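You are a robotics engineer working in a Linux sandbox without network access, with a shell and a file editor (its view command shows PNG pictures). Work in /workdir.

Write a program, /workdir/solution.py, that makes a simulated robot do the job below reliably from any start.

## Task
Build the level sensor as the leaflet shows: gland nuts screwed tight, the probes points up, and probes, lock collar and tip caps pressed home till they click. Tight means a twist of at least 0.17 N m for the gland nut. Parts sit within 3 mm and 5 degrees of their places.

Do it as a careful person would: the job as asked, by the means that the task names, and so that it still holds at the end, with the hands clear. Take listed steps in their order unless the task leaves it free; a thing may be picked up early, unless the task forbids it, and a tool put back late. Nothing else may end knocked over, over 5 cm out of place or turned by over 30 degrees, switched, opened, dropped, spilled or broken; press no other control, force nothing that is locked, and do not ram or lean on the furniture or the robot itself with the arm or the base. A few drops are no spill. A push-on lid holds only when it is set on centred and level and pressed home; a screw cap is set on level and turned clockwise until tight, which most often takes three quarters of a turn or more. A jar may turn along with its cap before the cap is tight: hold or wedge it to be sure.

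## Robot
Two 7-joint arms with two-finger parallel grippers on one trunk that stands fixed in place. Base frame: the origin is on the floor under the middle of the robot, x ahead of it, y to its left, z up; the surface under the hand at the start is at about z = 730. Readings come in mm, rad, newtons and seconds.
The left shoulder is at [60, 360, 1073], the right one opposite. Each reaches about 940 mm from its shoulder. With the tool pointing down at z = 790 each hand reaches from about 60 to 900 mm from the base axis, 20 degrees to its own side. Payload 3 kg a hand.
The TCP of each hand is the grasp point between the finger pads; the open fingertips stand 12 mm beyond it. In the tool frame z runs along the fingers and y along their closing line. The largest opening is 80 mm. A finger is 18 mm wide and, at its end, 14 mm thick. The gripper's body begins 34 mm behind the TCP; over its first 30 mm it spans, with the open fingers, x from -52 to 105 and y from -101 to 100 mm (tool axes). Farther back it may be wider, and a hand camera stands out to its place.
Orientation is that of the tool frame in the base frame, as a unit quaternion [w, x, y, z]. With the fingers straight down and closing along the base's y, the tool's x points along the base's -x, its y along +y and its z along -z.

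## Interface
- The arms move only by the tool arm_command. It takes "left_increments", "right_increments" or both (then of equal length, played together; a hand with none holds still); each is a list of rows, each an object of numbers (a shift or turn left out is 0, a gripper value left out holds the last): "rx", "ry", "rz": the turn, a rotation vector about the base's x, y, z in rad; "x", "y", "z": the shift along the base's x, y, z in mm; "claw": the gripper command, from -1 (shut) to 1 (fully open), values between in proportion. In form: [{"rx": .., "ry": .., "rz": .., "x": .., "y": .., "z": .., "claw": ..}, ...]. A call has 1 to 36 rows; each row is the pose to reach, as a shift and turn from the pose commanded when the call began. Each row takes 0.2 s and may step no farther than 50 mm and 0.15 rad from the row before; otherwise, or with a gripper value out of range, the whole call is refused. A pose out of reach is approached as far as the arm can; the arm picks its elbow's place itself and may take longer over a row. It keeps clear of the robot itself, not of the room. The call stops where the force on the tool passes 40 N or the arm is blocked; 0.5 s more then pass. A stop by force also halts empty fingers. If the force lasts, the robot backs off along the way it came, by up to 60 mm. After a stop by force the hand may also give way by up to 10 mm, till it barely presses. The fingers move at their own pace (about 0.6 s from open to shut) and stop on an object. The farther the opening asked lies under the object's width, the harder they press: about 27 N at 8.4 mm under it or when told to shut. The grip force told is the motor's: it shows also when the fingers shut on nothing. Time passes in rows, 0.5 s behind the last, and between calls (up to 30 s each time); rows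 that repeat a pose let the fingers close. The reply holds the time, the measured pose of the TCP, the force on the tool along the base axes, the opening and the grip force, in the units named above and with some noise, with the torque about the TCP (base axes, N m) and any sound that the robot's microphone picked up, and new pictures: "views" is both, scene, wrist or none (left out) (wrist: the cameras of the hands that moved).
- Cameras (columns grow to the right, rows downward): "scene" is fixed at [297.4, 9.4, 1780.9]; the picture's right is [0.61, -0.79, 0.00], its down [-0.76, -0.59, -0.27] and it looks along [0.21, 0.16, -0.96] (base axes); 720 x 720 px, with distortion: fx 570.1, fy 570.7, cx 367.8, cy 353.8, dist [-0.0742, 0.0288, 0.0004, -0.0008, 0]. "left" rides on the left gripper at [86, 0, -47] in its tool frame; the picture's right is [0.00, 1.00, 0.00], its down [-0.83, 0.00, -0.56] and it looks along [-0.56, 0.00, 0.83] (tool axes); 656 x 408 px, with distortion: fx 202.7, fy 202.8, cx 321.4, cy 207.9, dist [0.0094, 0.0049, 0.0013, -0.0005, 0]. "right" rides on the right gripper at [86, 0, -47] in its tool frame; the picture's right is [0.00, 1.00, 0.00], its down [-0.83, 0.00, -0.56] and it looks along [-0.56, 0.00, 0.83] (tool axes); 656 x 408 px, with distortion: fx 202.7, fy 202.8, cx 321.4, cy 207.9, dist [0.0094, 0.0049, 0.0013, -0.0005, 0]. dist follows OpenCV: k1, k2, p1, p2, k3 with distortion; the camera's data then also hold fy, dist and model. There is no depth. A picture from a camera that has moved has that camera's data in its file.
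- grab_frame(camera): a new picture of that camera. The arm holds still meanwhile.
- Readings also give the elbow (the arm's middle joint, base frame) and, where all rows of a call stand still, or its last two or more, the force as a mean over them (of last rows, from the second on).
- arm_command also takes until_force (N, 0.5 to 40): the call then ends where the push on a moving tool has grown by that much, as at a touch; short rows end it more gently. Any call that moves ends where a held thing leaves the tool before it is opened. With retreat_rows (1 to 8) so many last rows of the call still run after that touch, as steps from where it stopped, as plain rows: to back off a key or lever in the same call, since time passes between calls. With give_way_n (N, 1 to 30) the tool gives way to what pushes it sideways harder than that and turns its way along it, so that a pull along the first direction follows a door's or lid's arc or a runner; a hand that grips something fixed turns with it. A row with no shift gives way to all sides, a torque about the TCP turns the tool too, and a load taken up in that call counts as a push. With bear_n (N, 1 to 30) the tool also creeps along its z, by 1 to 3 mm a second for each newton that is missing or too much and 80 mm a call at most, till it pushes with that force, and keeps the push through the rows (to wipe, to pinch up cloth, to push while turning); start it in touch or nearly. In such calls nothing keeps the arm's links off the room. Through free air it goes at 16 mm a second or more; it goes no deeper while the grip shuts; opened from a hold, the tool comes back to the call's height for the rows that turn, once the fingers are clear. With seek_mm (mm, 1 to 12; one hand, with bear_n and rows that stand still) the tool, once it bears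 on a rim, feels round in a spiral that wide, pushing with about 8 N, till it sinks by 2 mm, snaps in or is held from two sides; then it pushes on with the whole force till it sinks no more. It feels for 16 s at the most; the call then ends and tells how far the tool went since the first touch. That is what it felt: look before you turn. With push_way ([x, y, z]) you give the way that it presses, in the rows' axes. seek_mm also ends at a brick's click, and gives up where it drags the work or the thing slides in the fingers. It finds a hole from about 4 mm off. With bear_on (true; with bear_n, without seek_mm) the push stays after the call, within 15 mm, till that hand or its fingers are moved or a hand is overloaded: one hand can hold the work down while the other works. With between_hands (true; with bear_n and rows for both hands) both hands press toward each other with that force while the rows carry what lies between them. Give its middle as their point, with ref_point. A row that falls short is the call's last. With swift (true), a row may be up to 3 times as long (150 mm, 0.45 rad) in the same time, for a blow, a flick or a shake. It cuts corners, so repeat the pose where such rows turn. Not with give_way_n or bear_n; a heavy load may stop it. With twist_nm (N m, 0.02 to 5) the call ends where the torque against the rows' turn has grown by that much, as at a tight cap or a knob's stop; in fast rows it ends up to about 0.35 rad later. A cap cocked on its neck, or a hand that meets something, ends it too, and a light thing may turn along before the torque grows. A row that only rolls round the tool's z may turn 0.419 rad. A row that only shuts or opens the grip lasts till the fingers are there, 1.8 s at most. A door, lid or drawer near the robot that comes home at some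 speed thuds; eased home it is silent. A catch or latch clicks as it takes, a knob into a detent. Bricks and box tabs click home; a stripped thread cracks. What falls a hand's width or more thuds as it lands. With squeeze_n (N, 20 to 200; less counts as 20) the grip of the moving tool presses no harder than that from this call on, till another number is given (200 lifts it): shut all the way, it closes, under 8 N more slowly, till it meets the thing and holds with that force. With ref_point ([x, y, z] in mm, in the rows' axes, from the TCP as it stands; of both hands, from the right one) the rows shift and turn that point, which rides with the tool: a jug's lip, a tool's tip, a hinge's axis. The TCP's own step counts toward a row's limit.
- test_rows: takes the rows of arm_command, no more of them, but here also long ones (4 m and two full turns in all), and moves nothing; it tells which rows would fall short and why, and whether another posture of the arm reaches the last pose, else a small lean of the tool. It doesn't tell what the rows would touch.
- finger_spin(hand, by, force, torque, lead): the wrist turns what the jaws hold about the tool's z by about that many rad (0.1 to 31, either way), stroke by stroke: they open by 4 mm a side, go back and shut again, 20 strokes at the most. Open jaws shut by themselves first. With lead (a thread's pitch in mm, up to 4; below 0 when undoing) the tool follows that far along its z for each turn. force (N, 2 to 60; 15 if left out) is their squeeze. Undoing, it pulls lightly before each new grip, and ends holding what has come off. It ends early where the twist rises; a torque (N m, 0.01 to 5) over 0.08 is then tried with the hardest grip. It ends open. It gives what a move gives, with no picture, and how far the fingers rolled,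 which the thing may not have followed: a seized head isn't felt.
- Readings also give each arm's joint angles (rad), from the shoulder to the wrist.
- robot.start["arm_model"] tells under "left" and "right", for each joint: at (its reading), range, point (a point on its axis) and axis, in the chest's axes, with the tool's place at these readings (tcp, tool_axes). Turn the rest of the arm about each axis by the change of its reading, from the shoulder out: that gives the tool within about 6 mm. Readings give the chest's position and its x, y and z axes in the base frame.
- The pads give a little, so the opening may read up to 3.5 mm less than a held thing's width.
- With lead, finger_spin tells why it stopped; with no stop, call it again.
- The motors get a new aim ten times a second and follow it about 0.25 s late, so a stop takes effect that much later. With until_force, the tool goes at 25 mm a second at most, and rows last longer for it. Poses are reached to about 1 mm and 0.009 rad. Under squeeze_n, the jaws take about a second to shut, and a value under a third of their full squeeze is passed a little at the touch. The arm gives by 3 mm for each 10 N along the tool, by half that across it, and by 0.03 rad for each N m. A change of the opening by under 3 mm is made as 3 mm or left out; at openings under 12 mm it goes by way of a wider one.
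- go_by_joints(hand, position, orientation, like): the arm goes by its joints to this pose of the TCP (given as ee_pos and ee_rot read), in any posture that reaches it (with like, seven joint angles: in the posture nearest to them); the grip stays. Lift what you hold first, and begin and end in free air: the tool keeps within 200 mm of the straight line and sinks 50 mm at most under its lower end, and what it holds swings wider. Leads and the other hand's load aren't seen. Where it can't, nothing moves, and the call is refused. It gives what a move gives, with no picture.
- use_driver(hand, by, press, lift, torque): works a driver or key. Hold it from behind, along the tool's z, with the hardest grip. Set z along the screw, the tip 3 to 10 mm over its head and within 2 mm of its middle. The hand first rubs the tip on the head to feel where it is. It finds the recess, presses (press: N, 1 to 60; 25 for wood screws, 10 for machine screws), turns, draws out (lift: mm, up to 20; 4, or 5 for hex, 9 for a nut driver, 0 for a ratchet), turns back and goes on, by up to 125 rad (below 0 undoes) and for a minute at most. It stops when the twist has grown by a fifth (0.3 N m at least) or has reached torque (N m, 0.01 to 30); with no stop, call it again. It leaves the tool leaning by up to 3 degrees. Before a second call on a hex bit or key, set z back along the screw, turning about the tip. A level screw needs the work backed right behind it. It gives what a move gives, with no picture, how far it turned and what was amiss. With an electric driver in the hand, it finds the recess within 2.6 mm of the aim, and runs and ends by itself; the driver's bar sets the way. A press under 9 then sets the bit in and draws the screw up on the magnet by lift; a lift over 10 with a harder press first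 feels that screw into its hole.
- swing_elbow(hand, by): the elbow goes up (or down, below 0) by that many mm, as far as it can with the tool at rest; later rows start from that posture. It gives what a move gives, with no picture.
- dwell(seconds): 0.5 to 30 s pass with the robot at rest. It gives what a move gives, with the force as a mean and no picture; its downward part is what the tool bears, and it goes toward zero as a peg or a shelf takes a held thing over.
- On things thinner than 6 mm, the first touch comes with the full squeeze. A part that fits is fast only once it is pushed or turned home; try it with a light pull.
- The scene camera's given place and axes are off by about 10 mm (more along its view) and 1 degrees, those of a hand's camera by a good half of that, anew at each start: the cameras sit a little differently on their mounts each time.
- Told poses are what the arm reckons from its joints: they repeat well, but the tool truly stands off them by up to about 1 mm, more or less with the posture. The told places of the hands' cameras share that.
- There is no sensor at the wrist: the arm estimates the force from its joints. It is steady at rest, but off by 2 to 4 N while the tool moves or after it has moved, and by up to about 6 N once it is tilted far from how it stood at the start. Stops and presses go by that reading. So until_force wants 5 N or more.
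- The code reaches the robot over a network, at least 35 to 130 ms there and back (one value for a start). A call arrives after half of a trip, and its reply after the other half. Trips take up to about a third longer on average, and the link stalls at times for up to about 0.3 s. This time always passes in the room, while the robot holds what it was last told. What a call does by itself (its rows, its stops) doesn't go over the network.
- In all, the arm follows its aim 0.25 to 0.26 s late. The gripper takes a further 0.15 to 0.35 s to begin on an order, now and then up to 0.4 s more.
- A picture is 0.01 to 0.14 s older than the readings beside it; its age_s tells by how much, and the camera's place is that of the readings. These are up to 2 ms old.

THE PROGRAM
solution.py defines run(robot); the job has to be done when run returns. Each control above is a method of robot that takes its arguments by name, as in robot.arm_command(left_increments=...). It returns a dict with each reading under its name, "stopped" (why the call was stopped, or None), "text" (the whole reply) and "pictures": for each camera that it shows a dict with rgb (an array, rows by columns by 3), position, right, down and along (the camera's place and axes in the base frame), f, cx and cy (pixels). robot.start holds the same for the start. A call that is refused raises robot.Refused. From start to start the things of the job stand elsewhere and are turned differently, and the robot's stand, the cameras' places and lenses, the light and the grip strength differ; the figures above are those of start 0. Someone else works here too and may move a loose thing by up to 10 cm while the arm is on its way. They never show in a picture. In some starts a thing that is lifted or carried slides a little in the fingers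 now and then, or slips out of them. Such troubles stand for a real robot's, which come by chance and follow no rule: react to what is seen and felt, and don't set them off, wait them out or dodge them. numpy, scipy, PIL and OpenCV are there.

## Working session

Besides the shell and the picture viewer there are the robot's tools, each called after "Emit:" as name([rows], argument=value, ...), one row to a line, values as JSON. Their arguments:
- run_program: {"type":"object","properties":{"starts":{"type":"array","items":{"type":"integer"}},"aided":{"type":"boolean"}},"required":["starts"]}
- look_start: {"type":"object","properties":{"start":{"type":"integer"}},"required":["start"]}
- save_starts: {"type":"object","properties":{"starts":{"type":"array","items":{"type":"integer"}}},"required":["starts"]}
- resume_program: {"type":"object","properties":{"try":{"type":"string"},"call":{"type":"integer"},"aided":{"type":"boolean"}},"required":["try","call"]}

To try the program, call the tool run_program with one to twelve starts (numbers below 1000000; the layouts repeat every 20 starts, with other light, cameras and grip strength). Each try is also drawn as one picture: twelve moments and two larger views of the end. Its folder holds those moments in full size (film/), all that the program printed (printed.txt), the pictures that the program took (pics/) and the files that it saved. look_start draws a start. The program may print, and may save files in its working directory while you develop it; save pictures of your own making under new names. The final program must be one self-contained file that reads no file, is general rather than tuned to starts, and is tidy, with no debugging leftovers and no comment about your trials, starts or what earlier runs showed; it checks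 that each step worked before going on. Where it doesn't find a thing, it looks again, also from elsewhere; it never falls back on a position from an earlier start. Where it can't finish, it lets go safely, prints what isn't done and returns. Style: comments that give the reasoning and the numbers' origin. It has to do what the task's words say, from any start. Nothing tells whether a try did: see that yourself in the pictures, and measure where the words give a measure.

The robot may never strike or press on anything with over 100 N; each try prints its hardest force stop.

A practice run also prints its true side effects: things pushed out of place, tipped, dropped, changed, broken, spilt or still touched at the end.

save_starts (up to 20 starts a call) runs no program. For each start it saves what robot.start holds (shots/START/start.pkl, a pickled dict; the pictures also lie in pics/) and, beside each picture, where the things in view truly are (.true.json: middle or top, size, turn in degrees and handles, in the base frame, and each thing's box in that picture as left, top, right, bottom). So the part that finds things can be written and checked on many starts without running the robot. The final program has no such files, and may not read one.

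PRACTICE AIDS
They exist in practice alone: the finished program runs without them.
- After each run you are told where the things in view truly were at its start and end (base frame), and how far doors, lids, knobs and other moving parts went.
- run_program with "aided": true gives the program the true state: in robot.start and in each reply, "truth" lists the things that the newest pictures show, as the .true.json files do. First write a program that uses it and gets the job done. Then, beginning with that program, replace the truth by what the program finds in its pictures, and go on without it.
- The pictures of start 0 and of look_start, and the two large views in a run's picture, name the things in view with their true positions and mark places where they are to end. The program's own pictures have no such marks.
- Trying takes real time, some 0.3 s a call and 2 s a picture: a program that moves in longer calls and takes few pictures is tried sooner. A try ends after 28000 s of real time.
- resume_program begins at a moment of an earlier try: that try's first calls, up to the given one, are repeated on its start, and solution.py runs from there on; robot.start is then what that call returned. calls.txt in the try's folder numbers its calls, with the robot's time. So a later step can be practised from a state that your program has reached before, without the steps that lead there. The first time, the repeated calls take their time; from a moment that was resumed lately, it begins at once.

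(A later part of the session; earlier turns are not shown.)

```bash
cd /workdir; cat src/50_hand.py
```

```text
# ---------------------------------------------------------------------------
# The hands.
# ---------------------------------------------------------------------------

class Mishap(Exception):
    """Something went wrong that another go may put right."""

    weight = 1   # how many goes it counts for


class NoWay(Mishap):
    """None of the ways to do something is clear and in reach."""


class NotFound(Mishap):
    """A thing is nowhere on the table."""

    weight = 6


class Link:
    """The robot, its newest readings, and how often a click fit was heard to take or to come loose."""

    def __init__(self, robot):
        self.robot, self.reading, self.snaps, self.pops = robot, robot.start, 0, 0

    def call(self, control, **arguments):
        try:
            self.reading = getattr(self.robot, control)(**arguments)
        except self.robot.Refused as refusal:
            raise Mishap(f'the robot refused a move: {refusal}') from None
        heard = str(self.reading.get('heard', ''))
        self.snaps, self.pops = self.snaps + heard.count('snap'), self.pops + heard.count('pop')
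        return self.reading['stopped']


# One way to do something: the stance to go to, one that has to be in reach from
# there, the opening to arrive with and the width that the fingers will shut on.
Choice = namedtuple('Choice', 'cost stance then gap width', defaults=(None, None, None))


class Hand:
    WIDE = 80.
    SPAN = 712.   # from the shoulder to the wrist; the stretched arm makes 719

    def __init__(self, link, scene, side):
        self.link, self.scene, self.side = link, scene, side
        self.leftward = 1 if side == 'left' else -1
        self.shoulder = np.array(link.reading['chest position']) + (60, 360 * self.leftward, 0)
        self.rest = np.array([330., 90 + 470 * self.leftward, 1100.])   # out of the other hand's way
        self.easy_joints = list(link.reading[side + '_joint angles'])
        self.lens = Lens(link.reading['pictures'][side])
        self.margin = 30.   # until the camera is calibrated, things may stand 15 mm off
        self.load = self.grip = self.load_width = None   # the part in the fingers and its pose in tool axes
        self.offers = 0                                  # how often it has been brought to its seat in this grip

    @property
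    def tool(self):
        w, *xyz = self.link.reading[self.side + '_ee_rot']
        return pose_of(self.link.reading[self.side + '_ee_pos'], Rotation.from_quat([*xyz, w]).as_matrix())

    @property
    def gap(self):
        return self.link.reading[self.side + '_finger_gap']

    @property
    def push(self):
        return self.link.reading[self.side + '_ft_force'][2]

    @property
    def stance(self):
        return self.wound(Stance.of(self.tool))

    @property
    def load_points(self):
        return carry(self.grip, self.load.shape.skin) if self.load else ()

    def twist(self, stance):
        """How far the last joint is from the middle of its range, which runs 164 degrees each way."""
        return wrap(stance.yaw - bearing(stance.place - self.shoulder) + 45 * self.leftward)

    def wound(self, stance):
        """The same pose, with the whole turns of its yaw as the wrist has them."""
        return stance._replace(yaw=bearing(stance.place - self.shoulder) - 45 * self.leftward + self.twist(stance))

    def posture(self, stance):
        """With the elbow up: the wrist's place from the shoulder, the axis that it rolls about and the one that it
        bends about. It is 207 mm behind the TCP and 88 mm aside; upper arm and forearm are 327 and 393 mm long."""
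        along = stance.pose[:3, 2]
        behind = stance.place - 207 * along - self.shoulder
        aside = outward = unit(behind - (behind @ along) * along)
        for _ in range(2):
            wrist = behind - 88 * aside
            span = np.linalg.norm(wrist)
            dip = np.arccos(wrist[2] / span) + np.arccos(np.clip((span ** 2 + 393 ** 2 - 327 ** 2) / 786 / span, -1, 1))
            forearm = frame(yaw=bearing(wrist), tilt=np.degrees(dip) + 12)[:3, 2]   # the elbow is set off by 12 degrees
            aside = unit(forearm - (forearm @ along) * along) * np.sign(forearm @ outward)
        return wrist, forearm, np.cross(aside, along)

    def forearm_points(self, stance):
        """The wrist is a drum 110 mm thick; the forearm comes to it on the side toward the other arm."""
        wrist, forearm, hinge = self.posture(stance)
        axes = np.array([forearm, np.cross(hinge, forearm), -self.leftward * hinge])
        return self.shoulder + wrist + FOREARM @ axes

    def strain(self, stance):
        """A cost for stances near the limits of the arm or the room."""
        wrist, forearm, _ = self.posture(stance)
        pose, span, twist = stance.pose, np.linalg.norm(wrist), abs(self.twist(stance))
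        if not 200 < span < self.SPAN or twist > 150 or not self.scene.within_room(carry(pose, HAND_CORNERS)):
            return np.inf
        # The wrist bends only one way from straight: down and toward the robot.
        bend = np.cross(forearm, pose[:3, 2]) @ heading(bearing(wrist) + 90)
        return (0.5 * max(span - self.SPAN + 25, 0) + 0.02 * twist + 0.2 * max(twist - 120, 0)
                + 100 * max(0.1 - bend, 0))

    def rows(self, path):
        start, last, rows = self.tool, np.zeros(3), []
        for stance in path:
            turn = Rotation.from_matrix(stance.pose[:3, :3] @ start[:3, :3].T).as_rotvec()
            if np.linalg.norm(turn - last) > np.pi:   # past half a turn, the vector would jump
                turn *= 1 - 2 * np.pi / np.linalg.norm(turn)
            last = turn
            rows.append(dict(zip(('x', 'y', 'z', 'rx', 'ry', 'rz'), [*(stance.place - start[:3, 3]), *turn])))
        return rows

    def send(self, rows, **options):
        """Play rows. With until_force, tells whether they ended at a touch; any other stop is a mishap."""
        rows = [{name: float(value) for name, value in row.items()} for row in rows]
        stopped = self.link.call('arm_command', **{self.side + '_increments': rows}, **options)
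        upset = stopped and 'until_force' not in options
        if self.load:
            self.load.pose = self.tool @ self.grip
            if upset:
                self.link.call('dwell', seconds=1.5)   # for the fingers to close, if they are empty
            if not self.shut_on(self.load_width):
                lost, self.load = self.load, None
                self.scene.lose(lost)
                raise Mishap(f'the {lost.shape.name} slipped out of the fingers')
        if upset:
            raise Mishap(f'the {self.side} arm was stopped: {stopped}')
        return bool(stopped)

    def shut_on(self, width):
        return abs(self.gap + 0.5 - width) < 2   # the pads give by about 0.5 mm

    def claw(self, gap):
        """Drive the fingers; tells whether they were left to finish. A stop by force halts them."""
        return not self.link.call('arm_command', **{self.side + '_increments': [{'claw': float(gap / 40 - 1)}]})

    def open(self, gap):
        gap = min(gap, self.WIDE)
        if abs(self.gap - gap) > 1.5 and not any(self.claw(gap) for _ in range(3)):
            raise Mishap(f'the {self.side} fingers are blocked')

    def take(self, part, width):
        if not (self.claw(0) and self.shut_on(width)):
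            self.open(max(self.gap, width) + 8)
            raise Mishap(f'the fingers did not shut on the {part.shape.name}')
        grip = inverse(self.tool) @ part.pose
        if part.shape is not HEAD and abs(grip[1, 2]) < 0.5:   # flat pads centre a thing and turn it parallel
            grip = frame((grip[0, 3], 0, grip[2, 3]), tilt=np.degrees(np.arctan2(grip[0, 2], grip[2, 2])))
        self.load, self.grip, self.load_width, self.offers = part, grip, width, 0
        part.pose = self.tool @ grip

    def regrip(self, pose):
        """Take note that the load sits otherwise in the fingers."""
        self.load.pose, self.grip = pose, inverse(self.tool) @ pose

    def release(self):
        self.load = None
        self.open(self.load_width + 9)

    def follow(self, *stances, pace=40.):
        """Go through these stances, `pace` mm to a row; tells whether the arm got there."""
        path = path_through([self.stance, *map(self.wound, stances)], pace, 7)
        for first in range(0, len(path), 35):
            stretch = path[first:first + 35]
            rows = self.rows(stretch)
            self.send(rows + rows[-1:])
            short = inverse(self.tool) @ stretch[-1].pose
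            if np.linalg.norm(short[:3, 3]) > 8 or Rotation.from_matrix(short[:3, :3]).magnitude() > 0.06:
                return False
        return True

    def move(self, stance, pace):
        if not self.follow(stance, pace=pace):
            raise NoWay(f'the {self.side} arm fell short')

    def settle(self, miss):
        """Shift till miss() is nought. The arm falls short of a small step, so it may take some goes."""
        for _ in range(3):
            if np.linalg.norm(miss()) > 0.3:
                self.send([dict(zip('xyz', miss()))] * 2)

    def rise(self, by):
        if by > 0.1:
            self.send([{'z': z} for z in spread(0, by, 15)[1:]])

    def lower(self, by, force, pace=4.):
        """Go straight down till the push has grown by `force`; tells whether it did."""
        return by > 0.1 and self.send([{'z': -z} for z in spread(0, by, max(pace, by / 35))[1:]], until_force=force)

    def route(self, goal, gap, room):
        """The way across from over the start to over the goal, no higher than the things on it call for.
        A load is kept low, so that it hasn't far to fall, but over any small part that may have strayed."""
        start, goal = self.stance, self.wound(goal)
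        inner = [start, goal]
        if abs(goal.yaw - start.yaw) > 20:   # a hand that leans far can't swing round, nor one near a wall
            inner = [end._replace(lean=np.clip(end.lean, -35, 35)) for end in inner]
            if not all(self.scene.within_room(carry(step.pose, HAND_CORNERS)) for step in path_through(inner, 30, 10)):
                inner = [end._replace(place=np.r_[np.clip(end.place[:2], *self.scene.table + ((0, 220), (-220, -220))),
                                                  end.place[2]]) for end in inner]
        corners = [end.raised(-end.place[2]) for end in (start, *inner, goal)]
        steps, load = [corners[0], *path_through(corners, 12, 4)], self.load_points
        over = 18 if self.load else 8   # a load may slide down by 9 mm
        needs = np.array([room.lift(step, [gap], load) + over for step in steps])
        needs[0] = room.lift(steps[0], [self.gap, (self.gap + gap) / 2, gap], load) + over
        ends = np.maximum([start.place[2], goal.place[2]], needs[[0, -1]])
        if self.load:
            needs[[0, -1]] = ends
            needs = np.maximum(needs, [TABLE + 32 - carry(step.pose, load)[:, 2].min() for step in steps])
            away = np.abs(np.subtract.outer(*[np.arange(len(steps))] * 2))
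            heights = (needs - 18 * np.maximum(away - 2, 0)).max(1)   # it climbs steeply, and is up two steps early
        else:
            heights = np.linspace(*np.maximum(ends, needs.max()), len(steps))
        return [step.raised(height) for step, height in zip(steps, heights)]

    def reaches(self, way, ends):
        path = [way[0], *path_through(way, 90, 20)[-33:], *map(self.wound, ends)]
        rows = [{name: float(value) for name, value in row.items()} for row in self.rows(path)]
        return 'fall short' not in self.link.robot.test_rows(**{self.side + '_increments': rows})['text']

    def travel(self, choices, untangled=False):
        """Go by the cheapest of the choices that the arm can follow through, and return it."""
        room, failed = Clearance(self.scene, self.margin, [self.load], self), []
        for choice in sorted((each for each in choices if each.cost < np.inf), key=lambda each: each.cost):
            goal, gap = choice.stance, choice.gap or self.gap
            if len(failed) > 20 or any(np.abs(goal.pose - other.pose)[:3, :3].max() < 0.1
                                       and apart(goal.place, other.place) < 30 for other in failed):
                continue
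            way = self.route(goal, gap, room)
            if self.reaches(way, [goal, choice.then or goal]):
                self.rise(way[0].place[2] - self.stance.place[2])
                self.open(gap)
                if self.follow(*way[1:], pace=25 if self.load else 40):
                    self.raise_elbow(30 if room.lift(goal, [gap]) > 0 else 160)
                    # The way down is so slow that a hit would stay under 100 N.
                    if way[-1].place[2] < goal.place[2] + 0.5 or self.follow(goal, pace=14):
                        return choice
            failed.append(goal)
        if failed and not untangled:
            self.untangle()
            return self.travel(choices, untangled=True)
        raise NoWay(f'the {self.side} arm found no way to where it has to go')

    def raise_elbow(self, allowed):
        """Left to itself the elbow drifts sideways, where the wall and the tall parts are."""
        aside = heading(bearing(carry(self.tool, (0, 0, -207)) - self.shoulder) + 90)
        if abs((self.link.reading[self.side + '_elbow'] - self.shoulder) @ aside) > allowed:
            with suppress(Mishap):
                self.link.call('swing_elbow', hand=self.side, by=250)

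    def unwind(self):
        """Roll the wrist back to the middle of its range."""
        roll = self.leftward * (self.link.reading[self.side + '_joint angles'][6] + np.pi / 4)
        if abs(roll) > 0.2:
            self.send([dict(zip(('rx', 'ry', 'rz'), angle * self.tool[:3, 2])) for angle in spread(0, roll, 0.14)[1:]])

    def untangle(self):
        """Get back to a posture like the first. The move may sag by 50 mm, and the leaflet is 265 mm high."""
        height = TABLE + 340 + (self.load.shape.size if self.load else 0) / 2
        self.rise(height - self.stance.place[2])
        self.unwind()
        if self.stance.place[2] > height - 20:
            self.link.call('go_by_joints', hand=self.side, position=[*map(float, self.rest[:2]), float(height + 30)],
                           orientation=[0, 0, 1, 0], like=self.easy_joints)

    def park(self):
        if apart(self.stance.place, self.rest) > 20:
            self.travel([Choice(abs(yaw), Stance(self.rest, yaw)) for yaw in (0, -45, 45)])

    def look(self):
        picture = self.link.robot.grab_frame(camera=self.side)['pictures'][self.side]
        return View(picture, self.lens, self.tool, self.gap)

    def look_round(self, target, count, rise=25., without=(), best_slant=30.):
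        """Pictures of a place from different sides, as near as the surroundings allow. `rise` is the
        least height of the TCP over it. A slant of 30 degrees shows top and side, in the picture's middle."""
        gap, load = self.gap if self.load else self.WIDE, self.load_points
        room = Clearance(self.scene, self.margin, [self.load], self)
        blocking, choices = self.scene.relief(2, [self.load, *without]), []
        for yaw, ahead in itertools.product(range(0, 360, 15), (130, 70, 25, -20, -70)):
            stance = Stance(target + heading(yaw) * ahead + UP * rise, yaw)
            stance = self.wound(stance.raised(max(room.lift(stance, [gap], load) + 9, 0)))
            sight = carry(stance.pose, (86, 0, -47)) - target
            slant = np.degrees(np.arctan2(86 - ahead, sight[2]))
            hidden = slant < -3 or blocking.depth_of(target + np.linspace(0.15, 1, 60)[:, None] * sight) > 0
            cost = 0.3 * np.linalg.norm(sight) + abs(slant - best_slant) + 80 * hidden + self.strain(stance)
            choices.append(Choice(cost, stance, gap=gap))

        views, yaws = [], []
        for _ in range(count):
            def further_cost(yaw):
                alike = sum(max(75 - abs(wrap(yaw - used)), 0) for used in yaws)
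                return 1.5 * alike + 0.1 * abs(yaw - self.stance.yaw)
            chosen = self.travel([each._replace(cost=each.cost + further_cost(each.stance.yaw)) for each in choices])
            yaws.append(chosen.stance.yaw)
            views.append(self.look())
        return views
```

```bash
cd /workdir; cat src/60_survey.py src/65_work.py
```

```text
# ---------------------------------------------------------------------------
# Taking stock: cameras, boards, leaflet and loose parts.
# ---------------------------------------------------------------------------

def balance_white(view):
    """Set the camera's gains by the green of the table."""
    chart = Chart((600, 200), 200, 8)
    pixels = view.project(np.dstack([chart.xy, np.full(chart.xy.shape[:2], TABLE)]))
    colours = np.stack([sample(view.raw[..., i], pixels) for i in range(3)], -1)[sample(view.clear_of(), pixels) > 0]
    green = colours[colours[:, 1] > colours[:, ::2].max(1)]
    if len(green) < 100:
        raise Mishap('the table is not in sight')
    view.lens.gain = TABLE_RGB / np.median(green, 0)
    view.balance()


def find_boards(views):
    """The board of the probes, on the left, and that of the sleeves."""
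    chart, masks = Chart((600, 200), 750, 5), [view.clear_of() for view in views]
    layer = chart.of('wood', TABLE + BOARD_HEIGHT, views, masks) - chart.of('table', TABLE, views, masks)
    found = chart.peaks(lambda yaw: chart.patch(layer, yaw, 260, 250, 20), np.arange(-32, 33, 4), 250, 2)
    if found[1][0] < 0.6:   # a board on the bare table would score 2
        raise Mishap('the two boards are not in sight')
    return [Part(shape, frame((*place, TABLE), yaw))
            for shape, (_, place, yaw) in zip((ROD_BOARD, SLEEVE_BOARD), sorted(found, key=lambda peak: -peak[1][1]))]


def find_leaflet(scene, views):
    """At each height the sheet is a white line, further back the higher it is; under and over it there is none."""
    chart, masks = Chart((750, 250), 450, 8), [view.clear_of() for view in views]
    layers = {z: chart.of('white', TABLE + z, views, masks, unseen=0.4) for z in (-15, 15, 70, 130, 190, 248, 280)}

    def score(yaw):
        total = 0
        for z, layer in layers.items():
            back = z * np.tan(np.radians(LEAFLET_LEAN))
            line = chart.cover(layer, yaw, 8, 420, back)
            beyond_ends = 8 * chart.cover(layer, yaw, 8, 480, back) - 7 * line
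            total = total + (line - beyond_ends if 0 < z < LEAFLET.height else -line)
        return total

    _, place, yaw = chart.peaks(score, np.arange(-45, 46, 3), 100)[0]
    fit = scene.fit(Part(LEAFLET, frame((*place, TABLE), yaw)), views, (15, 15, 0, 0, 0, 4), masks,
                    reaches=(10, 6, 4, 3, 3))
    if fit.score < 0.15:   # its print, and a camera not yet calibrated, keep the score low
        raise Mishap('the leaflet is not in sight')
    return fit.part


def calibrate(plank, views):
    """Find the camera's true mount and the board's true place at once: only the right mount puts the board in the
    same place from all sides. The pads, which are too near to be found at first, then fix it more finely.
    Returns the board's pose."""
    found = np.zeros(10)   # the mount; the board's shift and turn

    def board_alone(step, view):
        x = found + step
        return [(view.project(carry(plank.pose @ frame(x[6:9], x[9]), plank.shape.solids[0][0]), x[:6]), 'wood')]

    def with_pads(step, view):
        pads = [block((-9, 9), side * (view.gap / 2 + np.array([0.1, 9.2])), (-5.5, 9.3)) for side in (-1, 1)]
        return board_alone(step, view) + [(view.project(carry(view.tool, pad), (found + step)[:6]), 'black')
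                                          for pad in pads]

    for outlines, doubt, reaches, needed in (
            (board_alone, (6, 6, 9, 0.8, 0.8, 0.8, 12, 12, 0, 3), (24, 14, 8, 4, 2), 0.7),
            (with_pads, (4, 4, 4, 0.8, 0.8, 0.8, 3, 3, 1, 1), (8, 4, 2, 2), 0.55)):
        masks = [view.clear_of(fingers=outlines is board_alone) for view in views]
        step, on_edges = adjust(outlines, doubt, views, masks, reaches)
        if on_edges < needed:
            raise Mishap(f'the outline of the {plank.shape.name} does not fit')
        found += step
    views[0].lens.mount = found[:6]
    return plank.pose @ frame((*found[6:8], 0), found[9])


def with_gland_ahead(head, views):
    """The head's body is the same both ways round; the black cable gland tells its ends apart."""
    ways = [head.pose, head.pose @ frame(yaw=180)]
    blackness = []
    for pose in ways:
        body, gland = Part(HEAD, pose).solids[:2]
        seen = [np.zeros(0)]
        for view in views:
            zone = np.zeros(view.light.shape, np.uint8)
            view.paint(zone, gland, 1)
            seen.append(view.look('black')[zone * view.clear_of([body]) > 0])
        seen = np.concatenate(seen)
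        blackness.append(seen.mean() if len(seen) > 40 else 0.2)
    if abs(blackness[0] - blackness[1]) < 0.13:
        raise Mishap('the cable gland is not in sight')
    return ways[np.argmax(blackness)]


class Tabletop:
    """Where the bare table is, for finding room to put things."""

    def __init__(self, scene, views, head):
        self.scene, self.chart = scene, Chart((600, 250), 800, 5)
        self.cells = np.dstack([self.chart.xy, np.zeros(self.chart.xy.shape[:2])])
        solids = scene.solids()
        green = self.chart.of('table', TABLE, views, [view.clear_of(solids) for view in views]) > 0.5
        inner = self.chart.xy[cv2.erode(np.uint8(green), np.ones((5, 5))) > 0]   # 10 mm in, and free of specks
        self.corners = np.percentile(inner, (0.3, 99.7), 0) + ((-10,), (10,))
        under_things = Relief([solid for part in scene.parts if part.shape.small or part is head
                               for solid in part.solids], 25).at(self.cells) > TABLE
        self.bare = cv2.morphologyEx(np.uint8(green | under_things), cv2.MORPH_CLOSE, np.ones((3, 3))) > 0

    def room(self, without):
        """For each cell, how far it is to the end of the bare table, and to anything that stands up."""
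        top = self.scene.relief(3, without).at(self.cells)
        return [self.chart.step * cv2.distanceTransform(np.uint8(free), cv2.DIST_L2, 5)
                for free in (self.bare & (top <= TABLE), top <= TABLE + BOARD_HEIGHT)]

    def distance(self, place):
        return np.linalg.norm(self.chart.xy - place[:2], axis=2)

    def least_along(self, layer, yaw, length):
        """The least value of the layer along a line through each cell."""
        half = length / 2 / self.chart.step
        line = np.zeros((2 * int(half) + 3,) * 2, np.uint8)
        ends = [tuple(int(round(int(half) + 1 + side * half * value)) for value in heading(yaw)[1::-1])
                for side in (-1, 1)]
        return cv2.erode(layer, cv2.line(line, *ends, 1))


class Crew:
    """Both hands with their cameras. It finds things, and keeps the scene up to date."""

    def __init__(self, robot):
        self.link, self.scene = Link(robot), Scene()
        self.hands = self.left, self.right = [Hand(self.link, self.scene, side) for side in ('left', 'right')]
        self.hand = self.left   # only one hand is over the table at a time
        self.tabletop = None
        self.measured = None    # the part last examined, while no hand has gone for it
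        self.overlooks = 0

    def turn_to(self, hand):
        self.hand = hand
        (self.right if hand is self.left else self.left).park()
        return hand

    def hand_for(self, place):
        """The nearer hand; the right one takes a wider share, as the boards stand left of the middle."""
        return self.right if apart(place, self.right.shoulder) < apart(place, self.left.shoulder) + 90 else self.left

    @property
    def elsewhere(self):
        """A shift that makes each new search look from other places."""
        return 50 * heading(100 * self.overlooks) * (self.overlooks > 1)

    def overlook(self):
        """A picture from each hand, high over its half of the table."""
        self.overlooks, views = self.overlooks + 1, []
        for hand, y in sorted(zip(self.hands, (420, -130)), key=lambda pair: pair[0] is not self.hand):
            hand.travel([Choice(0, Stance(self.elsewhere + (400, y, 1110), 0), gap=Hand.WIDE)])
            views.append(hand.look())
        return views

    def survey(self):
        """Calibrate the cameras and take stock. Returns the sensor head."""
        scene = self.scene
        scene.boards, scene.parts, scene.astray = [], [], []
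        overviews = self.overlook()
        for view in overviews:
            balance_white(view)
        scene.boards = find_boards(overviews)
        scene.parts = [find_leaflet(scene, overviews)]

        views = overviews[:]
        for hand, plank in zip((self.right, self.left), scene.boards[::-1]):
            scene.parts += scene.slots(plank)
            close = self.turn_to(hand).look_round(plank.middle, 4, 160 + 15 * self.overlooks, scene.parts + [plank])
            scene.move_board(plank, calibrate(plank, close))
            hand.margin = 12.
            views += close
            for shape, count in ((NUT, 3), (COLLAR, 1), (CAP, 3)) if plank.shape is SLEEVE_BOARD else ():
                found = scene.discover(shape, plank.middle, 240, close, count)
                scene.parts += found
                scene.astray += [Part(shape, plank.pose) for _ in range(count - len(found))]
        scene.parts[0] = find_leaflet(scene, overviews)
        for head in scene.discover(HEAD, (scene.boards[0].middle + scene.boards[1].middle) / 2, 400, views, 1):
            scene.parts.append(head)
            self.tabletop = Tabletop(scene, views, head)
            scene.table = self.tabletop.corners
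            return head
        raise Mishap('the sensor head is not in sight')

    def check_boards(self):
        """The boards are loose, too."""
        views = self.overlook()
        for plank, rough in zip(self.scene.boards, find_boards(views)):
            fit = self.scene.fit(rough, views, (8, 8, 0, 0, 0, 3), [view.clear_of() for view in views],
                                 reaches=(8, 4, 2, 2))
            if fit.score > SEEN and np.abs(fit.part.solids[0] - plank.solids[0]).max() > 5:
                self.scene.move_board(plank, fit.part.pose)

    def search(self, part, everywhere):
        """Look for a part that has gone astray round the place where it was last, and then, if
        asked, all over the table. Tells whether it was found."""
        scene, shape, last = self.scene, part.shape, part.pose
        self.check_boards()
        (front, right), (_, left) = scene.table
        grid = itertools.product((front + 120, front + 360), spread(right + 130, left - 130, 250))
        further = sorted(grid, key=lambda place: apart(place, part.middle)) if everywhere else []
        for place in [part.middle[:2], *further]:
            place = np.array([*place, TABLE + 10]) + self.elsewhere * everywhere
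            try:
                views = self.turn_to(self.hand_for(place)).look_round(place, 4, 140 + shape.size / 2, best_slant=18)
            except NoWay:
                continue
            for found in scene.discover(shape, place, 160 + shape.size / 2, views, 2):
                scene.regain(part, found.pose)
                if self.examine(part):
                    return True
                part.pose = last
        part.sought = True
        return False

    def examine(self, part):
        """Measure from close by how a part lies. Tells whether it is there; if not, it counts as astray."""
        shape, scene, hand = part.shape, self.scene, self.turn_to(self.hand_for(part.middle))
        top = part.middle + UP * part.stands_tall * (shape.height / 2 - 40)
        extent = np.ptp(part.solids[0][:, :2], axis=0).max()
        views = hand.look_round(top, 3 if shape.round else 2, 25 + 30 * part.stands_tall + extent / 3, [part])
        guesses = [part] + sum(scene.spots(shape, part.middle, 30, views, 1, [part]) if shape.small else [], [])
        fit = scene.best(guesses, views, [part])
        moved = apart(fit.part.middle, part.middle)
        there = fit.score > SEEN * (0.75 if moved < 2 else 1) and moved < 35
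        if there and shape is PROBE and not fit.part.stands_tall:
            part.pose = fit.part.pose
            for z in (0, PROBE.height):
                views += hand.look_round(carry(part.pose, UP * z), 2, 35, [part])
            fit = by_its_ends(part, views, scene.masks(part, views, [part]))
            there = fit.score > SEEN
        if not there:
            scene.lose(part)
            return False
        part.pose, self.measured = fit.part.pose, part
        return True


# ---------------------------------------------------------------------------
# The work: the head and all that is threaded onto it.
# ---------------------------------------------------------------------------

class Work:
    def __init__(self, link, scene, head):
        self.link, self.scene, self.head = link, scene, head
        self.built = {}      # seat: part, whether it is home or not
        self.fast = set()    # the seats where the twist has risen or a click has been heard
        self.done = set()
        self.doubted = []    # the click fits to press again, because one of them was heard to come loose
        self.pops = 0        # as many as have been accounted for

    @property
    def parts(self):
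        return [self.head, *self.built.values()]

    @property
    def clicked(self):
        return [seat for seat in SEATS if seat.fastening == 'click' and seat in self.fast]

    @property
    def loose(self):
        return self.link.snaps - self.link.pops < len(self.clicked)

    def next_seat(self):
        if not self.loose:
            self.doubted = []
        elif self.link.pops > self.pops:   # the newest is the likeliest; a cap passes the push on to its probe
            capped = [seat.stud for seat in self.clicked if seat.shape is CAP]
            self.doubted = [seat for seat in self.clicked[::-1] if not (seat.shape is PROBE and seat.stud in capped)]
        self.pops = self.link.pops
        return next(iter(self.doubted + [seat for seat in SEATS if seat not in self.done]), None)

    def move(self, pose):
        change = pose @ inverse(self.head.pose)
        for part in self.built.values():
            part.pose = change @ part.pose
        self.head.pose = pose

    def track(self, views):
        """Tell whether the head is about where it was. One view is enough for that, but it takes two to measure it."""
        fit = self.scene.fit(self.head, views, (3, 3, 0, 0, 0, 2))
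        if fit.score > SEEN and len(views) > 1:
            self.move(fit.part.pose)
        return fit.score > SEEN * (1 if len(views) > 1 else 0.6)

    def find_again(self, hand):
        """Look for the head after someone has moved it, from so high up that no probe can be met."""
        scene, middle = self.scene, self.head.middle
        views = hand.look_round(middle, 4, 260, self.parts, best_slant=25)
        spots = scene.spots(HEAD, middle, 160, views, 2, self.parts)
        fits = [scene.best(guesses, views, self.parts) for guesses in spots]
        found, score = max(fits, key=lambda fit: fit.score, default=(None, 0))
        if score > 0.25:   # the plate hides much of it
            yaw = bearing(self.head.pose[:, 0])
            self.move(frame((*found.foot[:2], TABLE), yaw + wrap(bearing(found.pose[:, 0]) - yaw, 180)))
        raise Mishap('the sensor head was not where it had been')

    def mouth(self, seat):
        """The pose of a part as its foot meets the work."""
        return self.head.pose @ frame((seat.stud * PITCH, 0, seat.mouth))

    def home(self, seat):
        return self.head.pose @ frame((seat.stud * PITCH, 0, seat.foot))

    def is_in(self, part, seat):
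        """Whether a part has gone a good way into its seat."""
        return (apart(part.foot, self.mouth(seat)[:3, 3]) < 5 and tilt_of(part.pose) < 12
                and -4 < part.foot[2] - TABLE - seat.foot < 0.75 * (seat.mouth - seat.foot))

    def is_home(self, part, seat):
        fast = seat.fastening == 'lay' or seat in self.fast and seat not in self.doubted
        return fast and part.foot[2] - TABLE - seat.foot < 2.5 and tilt_of(part.pose) < 4

    def found_in(self, seat, views):
        """The part that the pictures show in a seat, home or not."""
        scene, mouth, expected = self.scene, self.mouth(seat), self.built.pop(seat, None)
        spare = [part for part in scene.astray + scene.parts if part.shape is seat.shape and part not in self.parts]
        part = expected or min(spare, key=lambda part: apart(part.foot, mouth[:3, 3]))
        if part is not expected and part in scene.parts and apart(part.foot, mouth[:3, 3]) > 20:
            return None
        guesses = [Part(seat.shape, frame(UP * (z - seat.mouth)) @ mouth)
                   for z in spread(seat.foot, (seat.foot + 3 * seat.mouth) / 4, 8)[:5]]
        masks = scene.masks(guesses[0], views, [part])
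        fits = [scene.fit(guess, views, (1, 1, 2, 1, 1, 1), masks, reaches=(4, 3, 2, 2)) for guess in guesses]
        fit = max(fits, key=lambda fit: fit.score + 0.08 * (fit is fits[0]))
        if fit.score > 0.7 * SEEN and self.is_in(fit.part, seat):
            scene.regain(part, fit.part.pose)
            self.built[seat] = part
            return part
        if expected in scene.parts:
            scene.lose(expected)
        return None
```

```bash
cd /workdir; cat src/68_holds.py; sed -n 1,260p src/70_job.py
```

```text
# ---------------------------------------------------------------------------
# Ways to hold a part.
# ---------------------------------------------------------------------------

# `width` is what the pads shut on, `span` what they have to get round, and `touch`
# a line of points, 1 mm apart, along which they meet the part.
Hold = namedtuple('Hold', 'cost stance width span touch')

PAD_MIDDLE = 4.   # beyond the TCP


def line(start, end):
    return np.linspace(start, end, int(np.linalg.norm(np.subtract(end, start))) + 1)


def pads_at(place, stance):
    return stance._replace(place=place - PAD_MIDDLE * stance.pose[:3, 2])


def holds_on_bar(part):
    shape, level = part.shape, frame(yaw=bearing(part.pose[:, 0]))
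    height = min(shape.hold, shape.height)
    touch = carry(part.pose, line((-shape.length / 2, 0, height), (shape.length / 2, 0, height)))
    slides = [0, -8, 8] + [share * shape.length for share in (-0.4, -0.32, -0.25, 0.25, 0.32, 0.4) if shape is not HEAD]
    for turn, lean, slide in itertools.product((0, 180), (0, -15, 15, -30, 30), slides):
        stance = Stance.of((part.pose if tilt_of(part.pose) > 4 else level) @ frame(yaw=turn, tilt=lean) @ FINGERS_DOWN)
        if abs(stance.roll) < 55:   # fingers that slant need more room to come straight down
            yield Hold(abs(slide) + abs(lean), pads_at(carry(part.pose, (slide, 0, shape.hold)), stance), shape.width,
                       shape.width + 24 * np.tan(np.radians(abs(stance.roll))), touch)


def holds_on_round(part):
    shape, yaw = part.shape, bearing(part.axis)
    touch = carry(part.pose, line((0, 0, 0), UP * shape.waist))
    leans = (0, -12, 12, -20, 24, -30, 36, 48, 62, 76)
    if not 8 < tilt_of(part.pose) < 172:
        ways = [(0, each, 0, 0) for each in range(0, 360, 10)]
    elif shape.small:   # the pads straighten one that they meet askew
        ways = [(1.5 * abs(slide) + abs(skew), yaw + turn + skew, slide, skew) for turn, slide, skew
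                in itertools.product((0, 180), (0, -3, 3, -6, 6), (0, -14, 14, -27, 27))]
    else:
        ways = [(0.1 * abs(slide), yaw + turn, slide, 0) for turn in (0, 180)
                for slide in spread(-shape.height / 2, shape.height / 2, 12)]
    for (cost, each, slide, skew), lean in itertools.product(ways, leans):
        stance = Stance(part.middle, each, lean)
        slide -= (shape.hold - shape.height / 2) * (part.axis @ stance.pose[:3, 2])
        yield Hold(cost + 0.4 * abs(lean), pads_at(part.middle + part.axis * slide, stance), shape.width,
                   shape.width + 0.8 * shape.height * np.sin(np.radians(abs(skew))), touch)

    if shape.small and abs(tilt_of(part.pose) - 90) < 15:   # by its ends, to get it away from what it lies against
        touch = line(part.middle - UP * shape.width / 3, part.middle + UP * shape.width / 3)
        for turn, lean, slide in itertools.product((90, 270), leans[:7], (0, -3, 3, -6, 6)):
            stance = pads_at(part.middle + heading(yaw + turn) * slide, Stance(part.middle, yaw + turn, lean))
            yield Hold(60 + abs(slide) + 0.4 * abs(lean), stance, shape.height, shape.height, touch)


def holds_near(holds, count, shape, chance):
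    """Holds that lie between the regular ones, for the tightest places. Only a small part may be met askew."""
    near = []
    for hold in itertools.islice(itertools.cycle(holds), count):
        pads, angles = carry(hold.stance.pose, UP * PAD_MIDDLE), chance.normal(0, (7 * shape.small, 5, 2 * shape.round))
        near.append(hold._replace(stance=pads_at(pads, Stance(pads, *angles + hold.stance[1:])),
                                  span=hold.span + 18 * abs(np.radians(angles[0]))))
    return near


def bite(stance, touch):
    """How many mm of the line lie well inside the pads."""
    x, _, z = carry(inverse(stance.pose), touch).T
    return ramp(np.minimum(9 - abs(x), 9 - abs(z - 3)), 0, 2.5).sum()


def meets_palm(stance, part):
    x, _, z = carry(inverse(stance.pose) @ part.pose, part.shape.skin).T
    return ((-57 < x) & (x < 110) & (z < -30)).any()


def upright_lean(grip):
    return np.degrees(np.arctan2(grip[0, 2], -grip[2, 2]))


def carrying(grip, pose, yaw):
    """The stance that holds a part with this grip upright at the place of `pose`."""
    stance = Stance(np.zeros(3), yaw, upright_lean(grip))
    return stance.shifted(pose[:3, 3] - stance.pose[:3, :3] @ grip[:3, 3])


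def least(choices):
    return min((choice.cost for choice in choices), default=np.inf)


# ---------------------------------------------------------------------------
# The job.
# ---------------------------------------------------------------------------

STANDOFF = 22.   # over a grip, for the last look
HOVER = 2.5      # over the mouth of a hole, between tries
PATIENCE = 20    # goes at one step; turning a part over takes some of them


def next_try(misses, reach, doubt):
    """The offset that is likeliest to be within `reach` of a hole which is expected
    within `doubt` of zero, now that these offsets have missed it."""
    chart = Chart((0, 0), 8, 0.25)
    odds = (1 + ((chart.xy / doubt) ** 2).sum(2) / 4) ** -3.5
    for miss in misses:
        odds *= ramp(np.linalg.norm(chart.xy - miss, axis=2), 0.6 * reach, 1.1 * reach) + 0.05
    return chart.peaks(lambda _: cv2.GaussianBlur(odds, (0, 0), reach / 2 / chart.step), [0], 1)[0][1]


class Job:
    def __init__(self, robot):
        self.crew = Crew(robot)
        self.link, self.scene = self.crew.link, self.crew.scene
        self.work = None
        self.rooms = []     # the clearances round the work, with a tight and a wide margin
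        self.fresh = None   # pictures of the work, while nothing has touched it since
        self.goes = 0
        self.snaps = 0      # how many clicks had been heard when this go began
        self.chance = np.random.default_rng(0)

    @property
    def hand(self):
        return self.crew.hand

    def persist(self, step, *arguments):
        """Have goes at a step till it tells that it is done."""
        self.goes = 0
        while self.goes < PATIENCE:
            try:
                if step(*arguments):
                    return True
                self.goes += 1
            except Mishap as mishap:
                print(f'Trying again: {mishap}.')
                self.goes, self.fresh = self.goes + mishap.weight, None
        return False

    def take_stock(self):
        self.work = Work(self.link, self.scene, self.crew.survey())
        return True

    def tidy_up(self, shape):
        """Put down what is not needed now, and look for what has just gone astray: it may lie in the way."""
        if self.hand.load and self.hand.load.shape is not shape:
            self.set_down()
        for part in self.scene.astray[:]:
            if not part.sought and not self.hand.load:
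                self.fresh = None
                self.crew.search(part, everywhere=False)

    def spare(self, shape):
        """The part of this shape to take next: the nearest to the work of those that have given the least trouble."""
        return min((part for part in self.scene.parts if part.shape is shape and part not in self.work.built.values()),
                   key=lambda part: (len(part.failed), apart(part.middle, self.work.head.foot)), default=None)

    def locate(self, shape):
        """A spare part, freshly measured."""
        for part in self.scene.astray:
            if part.shape is shape:
                if self.crew.search(part, everywhere=True):
                    return part
                raise NotFound(f'a {shape.name} is nowhere to be seen')
        part = self.spare(shape)
        if part is not self.crew.measured and not self.crew.examine(part):
            raise Mishap(f'the {shape.name} is not where it was')
        return part

    def inspect(self):
        """Pictures of the work by the camera of the hand that is going to work on it."""
        if not self.fresh or self.fresh[0].lens is not self.hand.lens:
            work, self.fresh = self.work, None
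            top = max(solid[:, 2].max() for part in work.parts for solid in part.solids)
            views = self.hand.look_round(np.array([*work.head.foot[:2], top - 15]), 2, 70, work.parts)
            if not work.track(views):
                work.find_again(self.hand)
            self.fresh = views
        return self.fresh

    # -- Picking up ----------------------------------------------------------

    def plan_grips(self, hand, part, seat=None, without=()):
        """The ways for this hand to take a part, costed along with the way into the seat that each leaves."""
        shape, choices, put_costs = part.shape, [], {}
        grid = list((holds_on_round if shape.round else holds_on_bar)(part))
        ways = [part, part.end_for_end()] if shape.reversible else [part]
        last_resort = [(45, 2.5, 1, 4000)] * bool(part.failed)   # making room comes first
        for penalty, slack, margin, extra in [(0, 6, 4, 0), (12, 4, 2, 0), (30, 2.5, 1, 0), *last_resort]:
            room = Clearance(self.scene, margin, [part, *without], hand)
            for hold in holds_near(grid, extra, shape, self.chance) or grid:
                if hand.strain(hold.stance) == np.inf or bite(hold.stance, hold.touch) < 2:
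                    continue
                gap = min(hold.span + 2 * slack, Hand.WIDE)
                lift = max(room.lift(hold.stance, [hold.width, gap]), 0)
                stance = hold.stance.raised(lift)
                held = bite(stance, hold.touch)
                if held < 2 or meets_palm(stance, part):
                    continue
                cost = hold.cost + penalty + 1.5 * lift + 4 * max(7 - held, 0) + hand.strain(stance)
                if seat:
                    grips = [inverse(stance.pose) @ way.pose for way in ways]
                    key = tuple(np.round([*grips[0][:3, 2] * 10, *grips[0][:3, 3] / 5]))
                    if key not in put_costs:
                        put_costs[key] = min(self.put_cost(hand, part, seat, grip) for grip in grips)
                    cost += put_costs[key]
                # A thin thing that lies flat is only caught with the fingertips right on the table.
                deeper = 2.5 * (min(shape.width, shape.height) <= 5 and lift > 0.5 and not part.stands_tall)
                choices.append(Choice(cost + self.chance.uniform(0, 1 + 6 * len(part.failed)),
                                      stance.raised(STANDOFF), stance.raised(-deeper), gap, hold.width))
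            if least(choices) < (penalty + 12 if margin > 1 else np.inf):
                break
        return choices

    def put_cost(self, hand, part, seat, grip):
        """What it takes to get a part from this grip into its seat, at worst by way of the table."""
        lean = upright_lean(grip)
        detour = 80 + 20 * part.detours + abs(lean - np.clip(lean, -20, 50))
        return min(least(self.plan_puts(hand, seat, grip, step=30)), detour)

    def fetch(self, part, seat=None):
        """Pick a part up with the hand that has the best way to it; if neither has one, make room."""
        nearer = self.crew.hand_for(part.middle)
        self.rooms = [Clearance(self.scene, margin, [part]) for margin in (1.5, 4)]
        plans, costs = {}, {}
        for hand in sorted(self.crew.hands, key=lambda hand: hand is not nearer):
            handicap = 30 * part.failed.count(hand) + 40 * (hand is not nearer)
            if handicap < min(costs.values(), default=np.inf):
                plans[hand] = self.plan_grips(hand, part, seat)
                costs[hand] = least(plans[hand]) + handicap
        hand = self.crew.turn_to(min(costs, key=costs.get))
        try:
            if not plans[hand] or len(part.failed) % 5 == 4 and not part.stands_tall:
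                self.make_room(part, seat)
            if seat:
                self.inspect()
            self.pick(part, plans[hand])
        except Mishap:
            part.failed.append(hand)
            raise
        if seat and part.shape.reversible:
            hand.regrip(min((part.pose, part.end_for_end().pose),
                            key=lambda pose: self.put_cost(hand, part, seat, inverse(hand.tool) @ pose)))

    def pick(self, part, choices):
        hand, self.crew.measured = self.hand, None
        choice = hand.travel(choices)
        fit = self.scene.fit(part, [hand.look()], (1, 1, 0, 0, 0, 0), reaches=(4, 3, 2))
        if fit.score > 0.25:
            choice = choice._replace(stance=choice.stance.shifted(fit.part.foot - part.foot))
            part.pose = fit.part.pose
        elif not part.failed:   # if it is found there again, it is only the hand's shadow that hides it
            raise Mishap(f'the {part.shape.name} is no longer where it was')
        hand.settle(lambda: choice.stance.place - hand.stance.place)
        hand.lower(choice.stance.place[2] - choice.then.place[2], force=8)
        if hand.stance.place[2] > choice.stance.place[2] - STANDOFF + 3:
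            hand.rise(STANDOFF)
            raise Mishap(f'the fingers met something on their way down to the {part.shape.name}')
        hand.take(part, choice.width)

    def make_room(self, part, seat):
        """Take away the spare part that keeps the hand from this one. If there is none, push this one."""
        others = [other for other in self.scene.parts if other not in (part, *self.work.parts)
                  and other.shape not in (LEAFLET, PROBE) and apart(other.middle, part.middle) < 160]

        def cost_without(gone):
            return min(least(self.plan_grips(self.hand, part, seat, gone)), 1e3)

        if others and cost_without(others) < cost_without([]) - 20:
            other = min(others, key=lambda other: cost_without([other]) + apart(other.middle, part.middle) / 2
                        - other.shape.height / 4 + 1e3 * len(other.failed))
            if self.crew.examine(other):
                other.failed.append(self.hand)
                self.pick(other, self.plan_grips(self.hand, other))
        elif not part.stands_tall and part not in self.work.built.values():
            self.shove(part)
        raise Mishap(f'the {part.shape.name} was hard to get at')

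    def plan_shoves(self, hand, part):
        """The ways to push a part toward the open with the shut fingers; best near its top, so that one
        on its edge falls flat. A long one may also be pushed round by one of its ends."""
        points, things = carry(part.pose, part.shape.skin), self.scene.relief(0.5, [part])
        tabletop, room = self.crew.tabletop, Clearance(self.scene, 2, [part], hand)
        edge, upright = tabletop.room([part])
        openness = 0.3 * np.minimum(upright, 150) + 0.5 * np.minimum(edge, 40)
        lengthwise, pushes = bearing(part.axis if part.shape.round else part.pose[:, 0]), []
        for way, share, depth in itertools.product(lengthwise + np.arange(0, 360, 30), (0, -0.4, 0.4), (7, 14, 26)):
            along, across, height = carry(inverse(frame(part.middle, way)), points).T
            aside = share * np.ptp(across)
            met = (abs(across - aside) < 7) & (height > height.max() - depth + 2)
            if met.any() and depth < np.ptp(height) + 7:
                tips = carry(frame(part.middle, way), (along[met].min() - 20, aside, height.max() - depth))
                for turn, lean in itertools.product(range(0, 360, 90), (0, -20, 20, -35, 35, 55)):
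                    stance = Stance(tips - 12 * Stance(tips, way + turn, lean).pose[:3, 2], way + turn, lean)
                    cost = depth + 30 * abs(share) + 0.2 * abs(lean) + hand.strain(stance) + self.chance.uniform(0, 15)
                    pushes.append((cost, stance, heading(way), share))

        choices = []
        for cost, stance, way, share in sorted(pushes, key=lambda push: push[0]):
            if cost == np.inf or len(choices) > 40:
                break
            # The fingertips have to stay under the part's top. They reach it after some 8 mm.
            spare = points[:, 2].max() - 2.5 - carry(stance.pose, finger_points(0))[:, 2].min()
            lift = 0
            for length in range(0, 60 if share else 130, 8):
                lift, moved = max(lift, room.lift(stance.shifted(length * way), [0])), max(length - 8, 0) * way
                blocked = (things.at(points + moved) > points[:, 2] + 3).mean() * (1 - 2 * abs(share))
                if lift > spare or blocked > 0.1 or not self.scene.on_table(part.middle + moved + 40 * way):
                    break
                if length >= 32 and length % 16 == 0:
                    end = stance.raised(lift).shifted(length * way)
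                    gain = openness.flat[np.argmin(tabletop.distance(part.middle + moved))] + 0.3 * min(length, 60)
                    choices.append(Choice(cost + hand.strain(end) + 300 * blocked - gain,
                                          stance.raised(lift + STANDOFF), end, gap=1))
        return choices

    def shove(self, part):
        plans = {hand: self.plan_shoves(hand, part) for hand in self.crew.hands}
        hand = self.crew.turn_to(min(plans, key=lambda hand: least(plans[hand]) + 30 * part.failed.count(hand)))
        choice, self.crew.measured = hand.travel(plans[hand]), None
        if not hand.lower(STANDOFF, force=8):
            way = choice.then.place - choice.stance.place + UP * STANDOFF
            hand.send([dict(zip('xyz', way * share)) for share in spread(0, 1, 0.04)[1:]], until_force=10)
        hand.rise(part.shape.width + STANDOFF)
        self.scene.lose(part)

    def regard(self, view):
        """Measure how the load sits in the fingers. One picture tells its distance poorly, so the
        least telling story wins: it is as it was taken, it slid down, or it went any way. Returns its score."""
        hand, part, shape = self.hand, self.hand.load, self.hand.load.shape
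        pivot, masks = frame(hand.stance.place, hand.stance.yaw), [view.clear_of()]
        flat = 0 if shape.round else 1
        turn = 0 if shape.small else 0.2 if shape is PROBE else 200 / shape.size   # a small part's lean hardly shows
        steady = self.scene.fit(part, [view], (0.7, 0.5, 0, flat, turn, flat), masks, pivot, (3, 2, 2))
        stories = [(steady.score - 0.05 * shape.small * apart(steady.part.foot, part.foot) ** 2, steady)]
        any_way = 0.08 if hand.offers > 1 or abs(hand.stance.lean) > 45 and not shape.round else 0.3
        for penalty, xs in ((0.06, [0]), (any_way, [-4, 4])) if shape is not PROBE else ():   # its slide is felt
            turns = 3 * turn * (len(xs) > 1 or not shape.round)
            for x, z, angle in itertools.product(xs, (3, -2, -7), {-turns, 0, turns}):
                guess = Part(shape, pivot @ nudge(np.array([x, 0, z, 0, angle, 0])) @ inverse(pivot) @ part.pose)
                fit = self.scene.fit(guess, [view], (abs(x), 0.5, 4, flat, turns, flat), masks, pivot, (7, 4, 3, 2, 2))
                stories.append((fit.score - penalty, fit))
        fit = max(stories, key=lambda story: story[0])[1]
        hand.regrip(fit.part.pose)
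        return fit.score

    # -- Putting down --------------------------------------------------------

    def plan_puts(self, hand, seat, grip, step=15):
        """The stances from which a part in this grip can go into its seat."""
        shape, mouth, lean = seat.shape, self.work.mouth(seat), upright_lean(grip)
        lopsided = not shape.round and abs(grip[0, 3]) > 16   # the plate would droop
```

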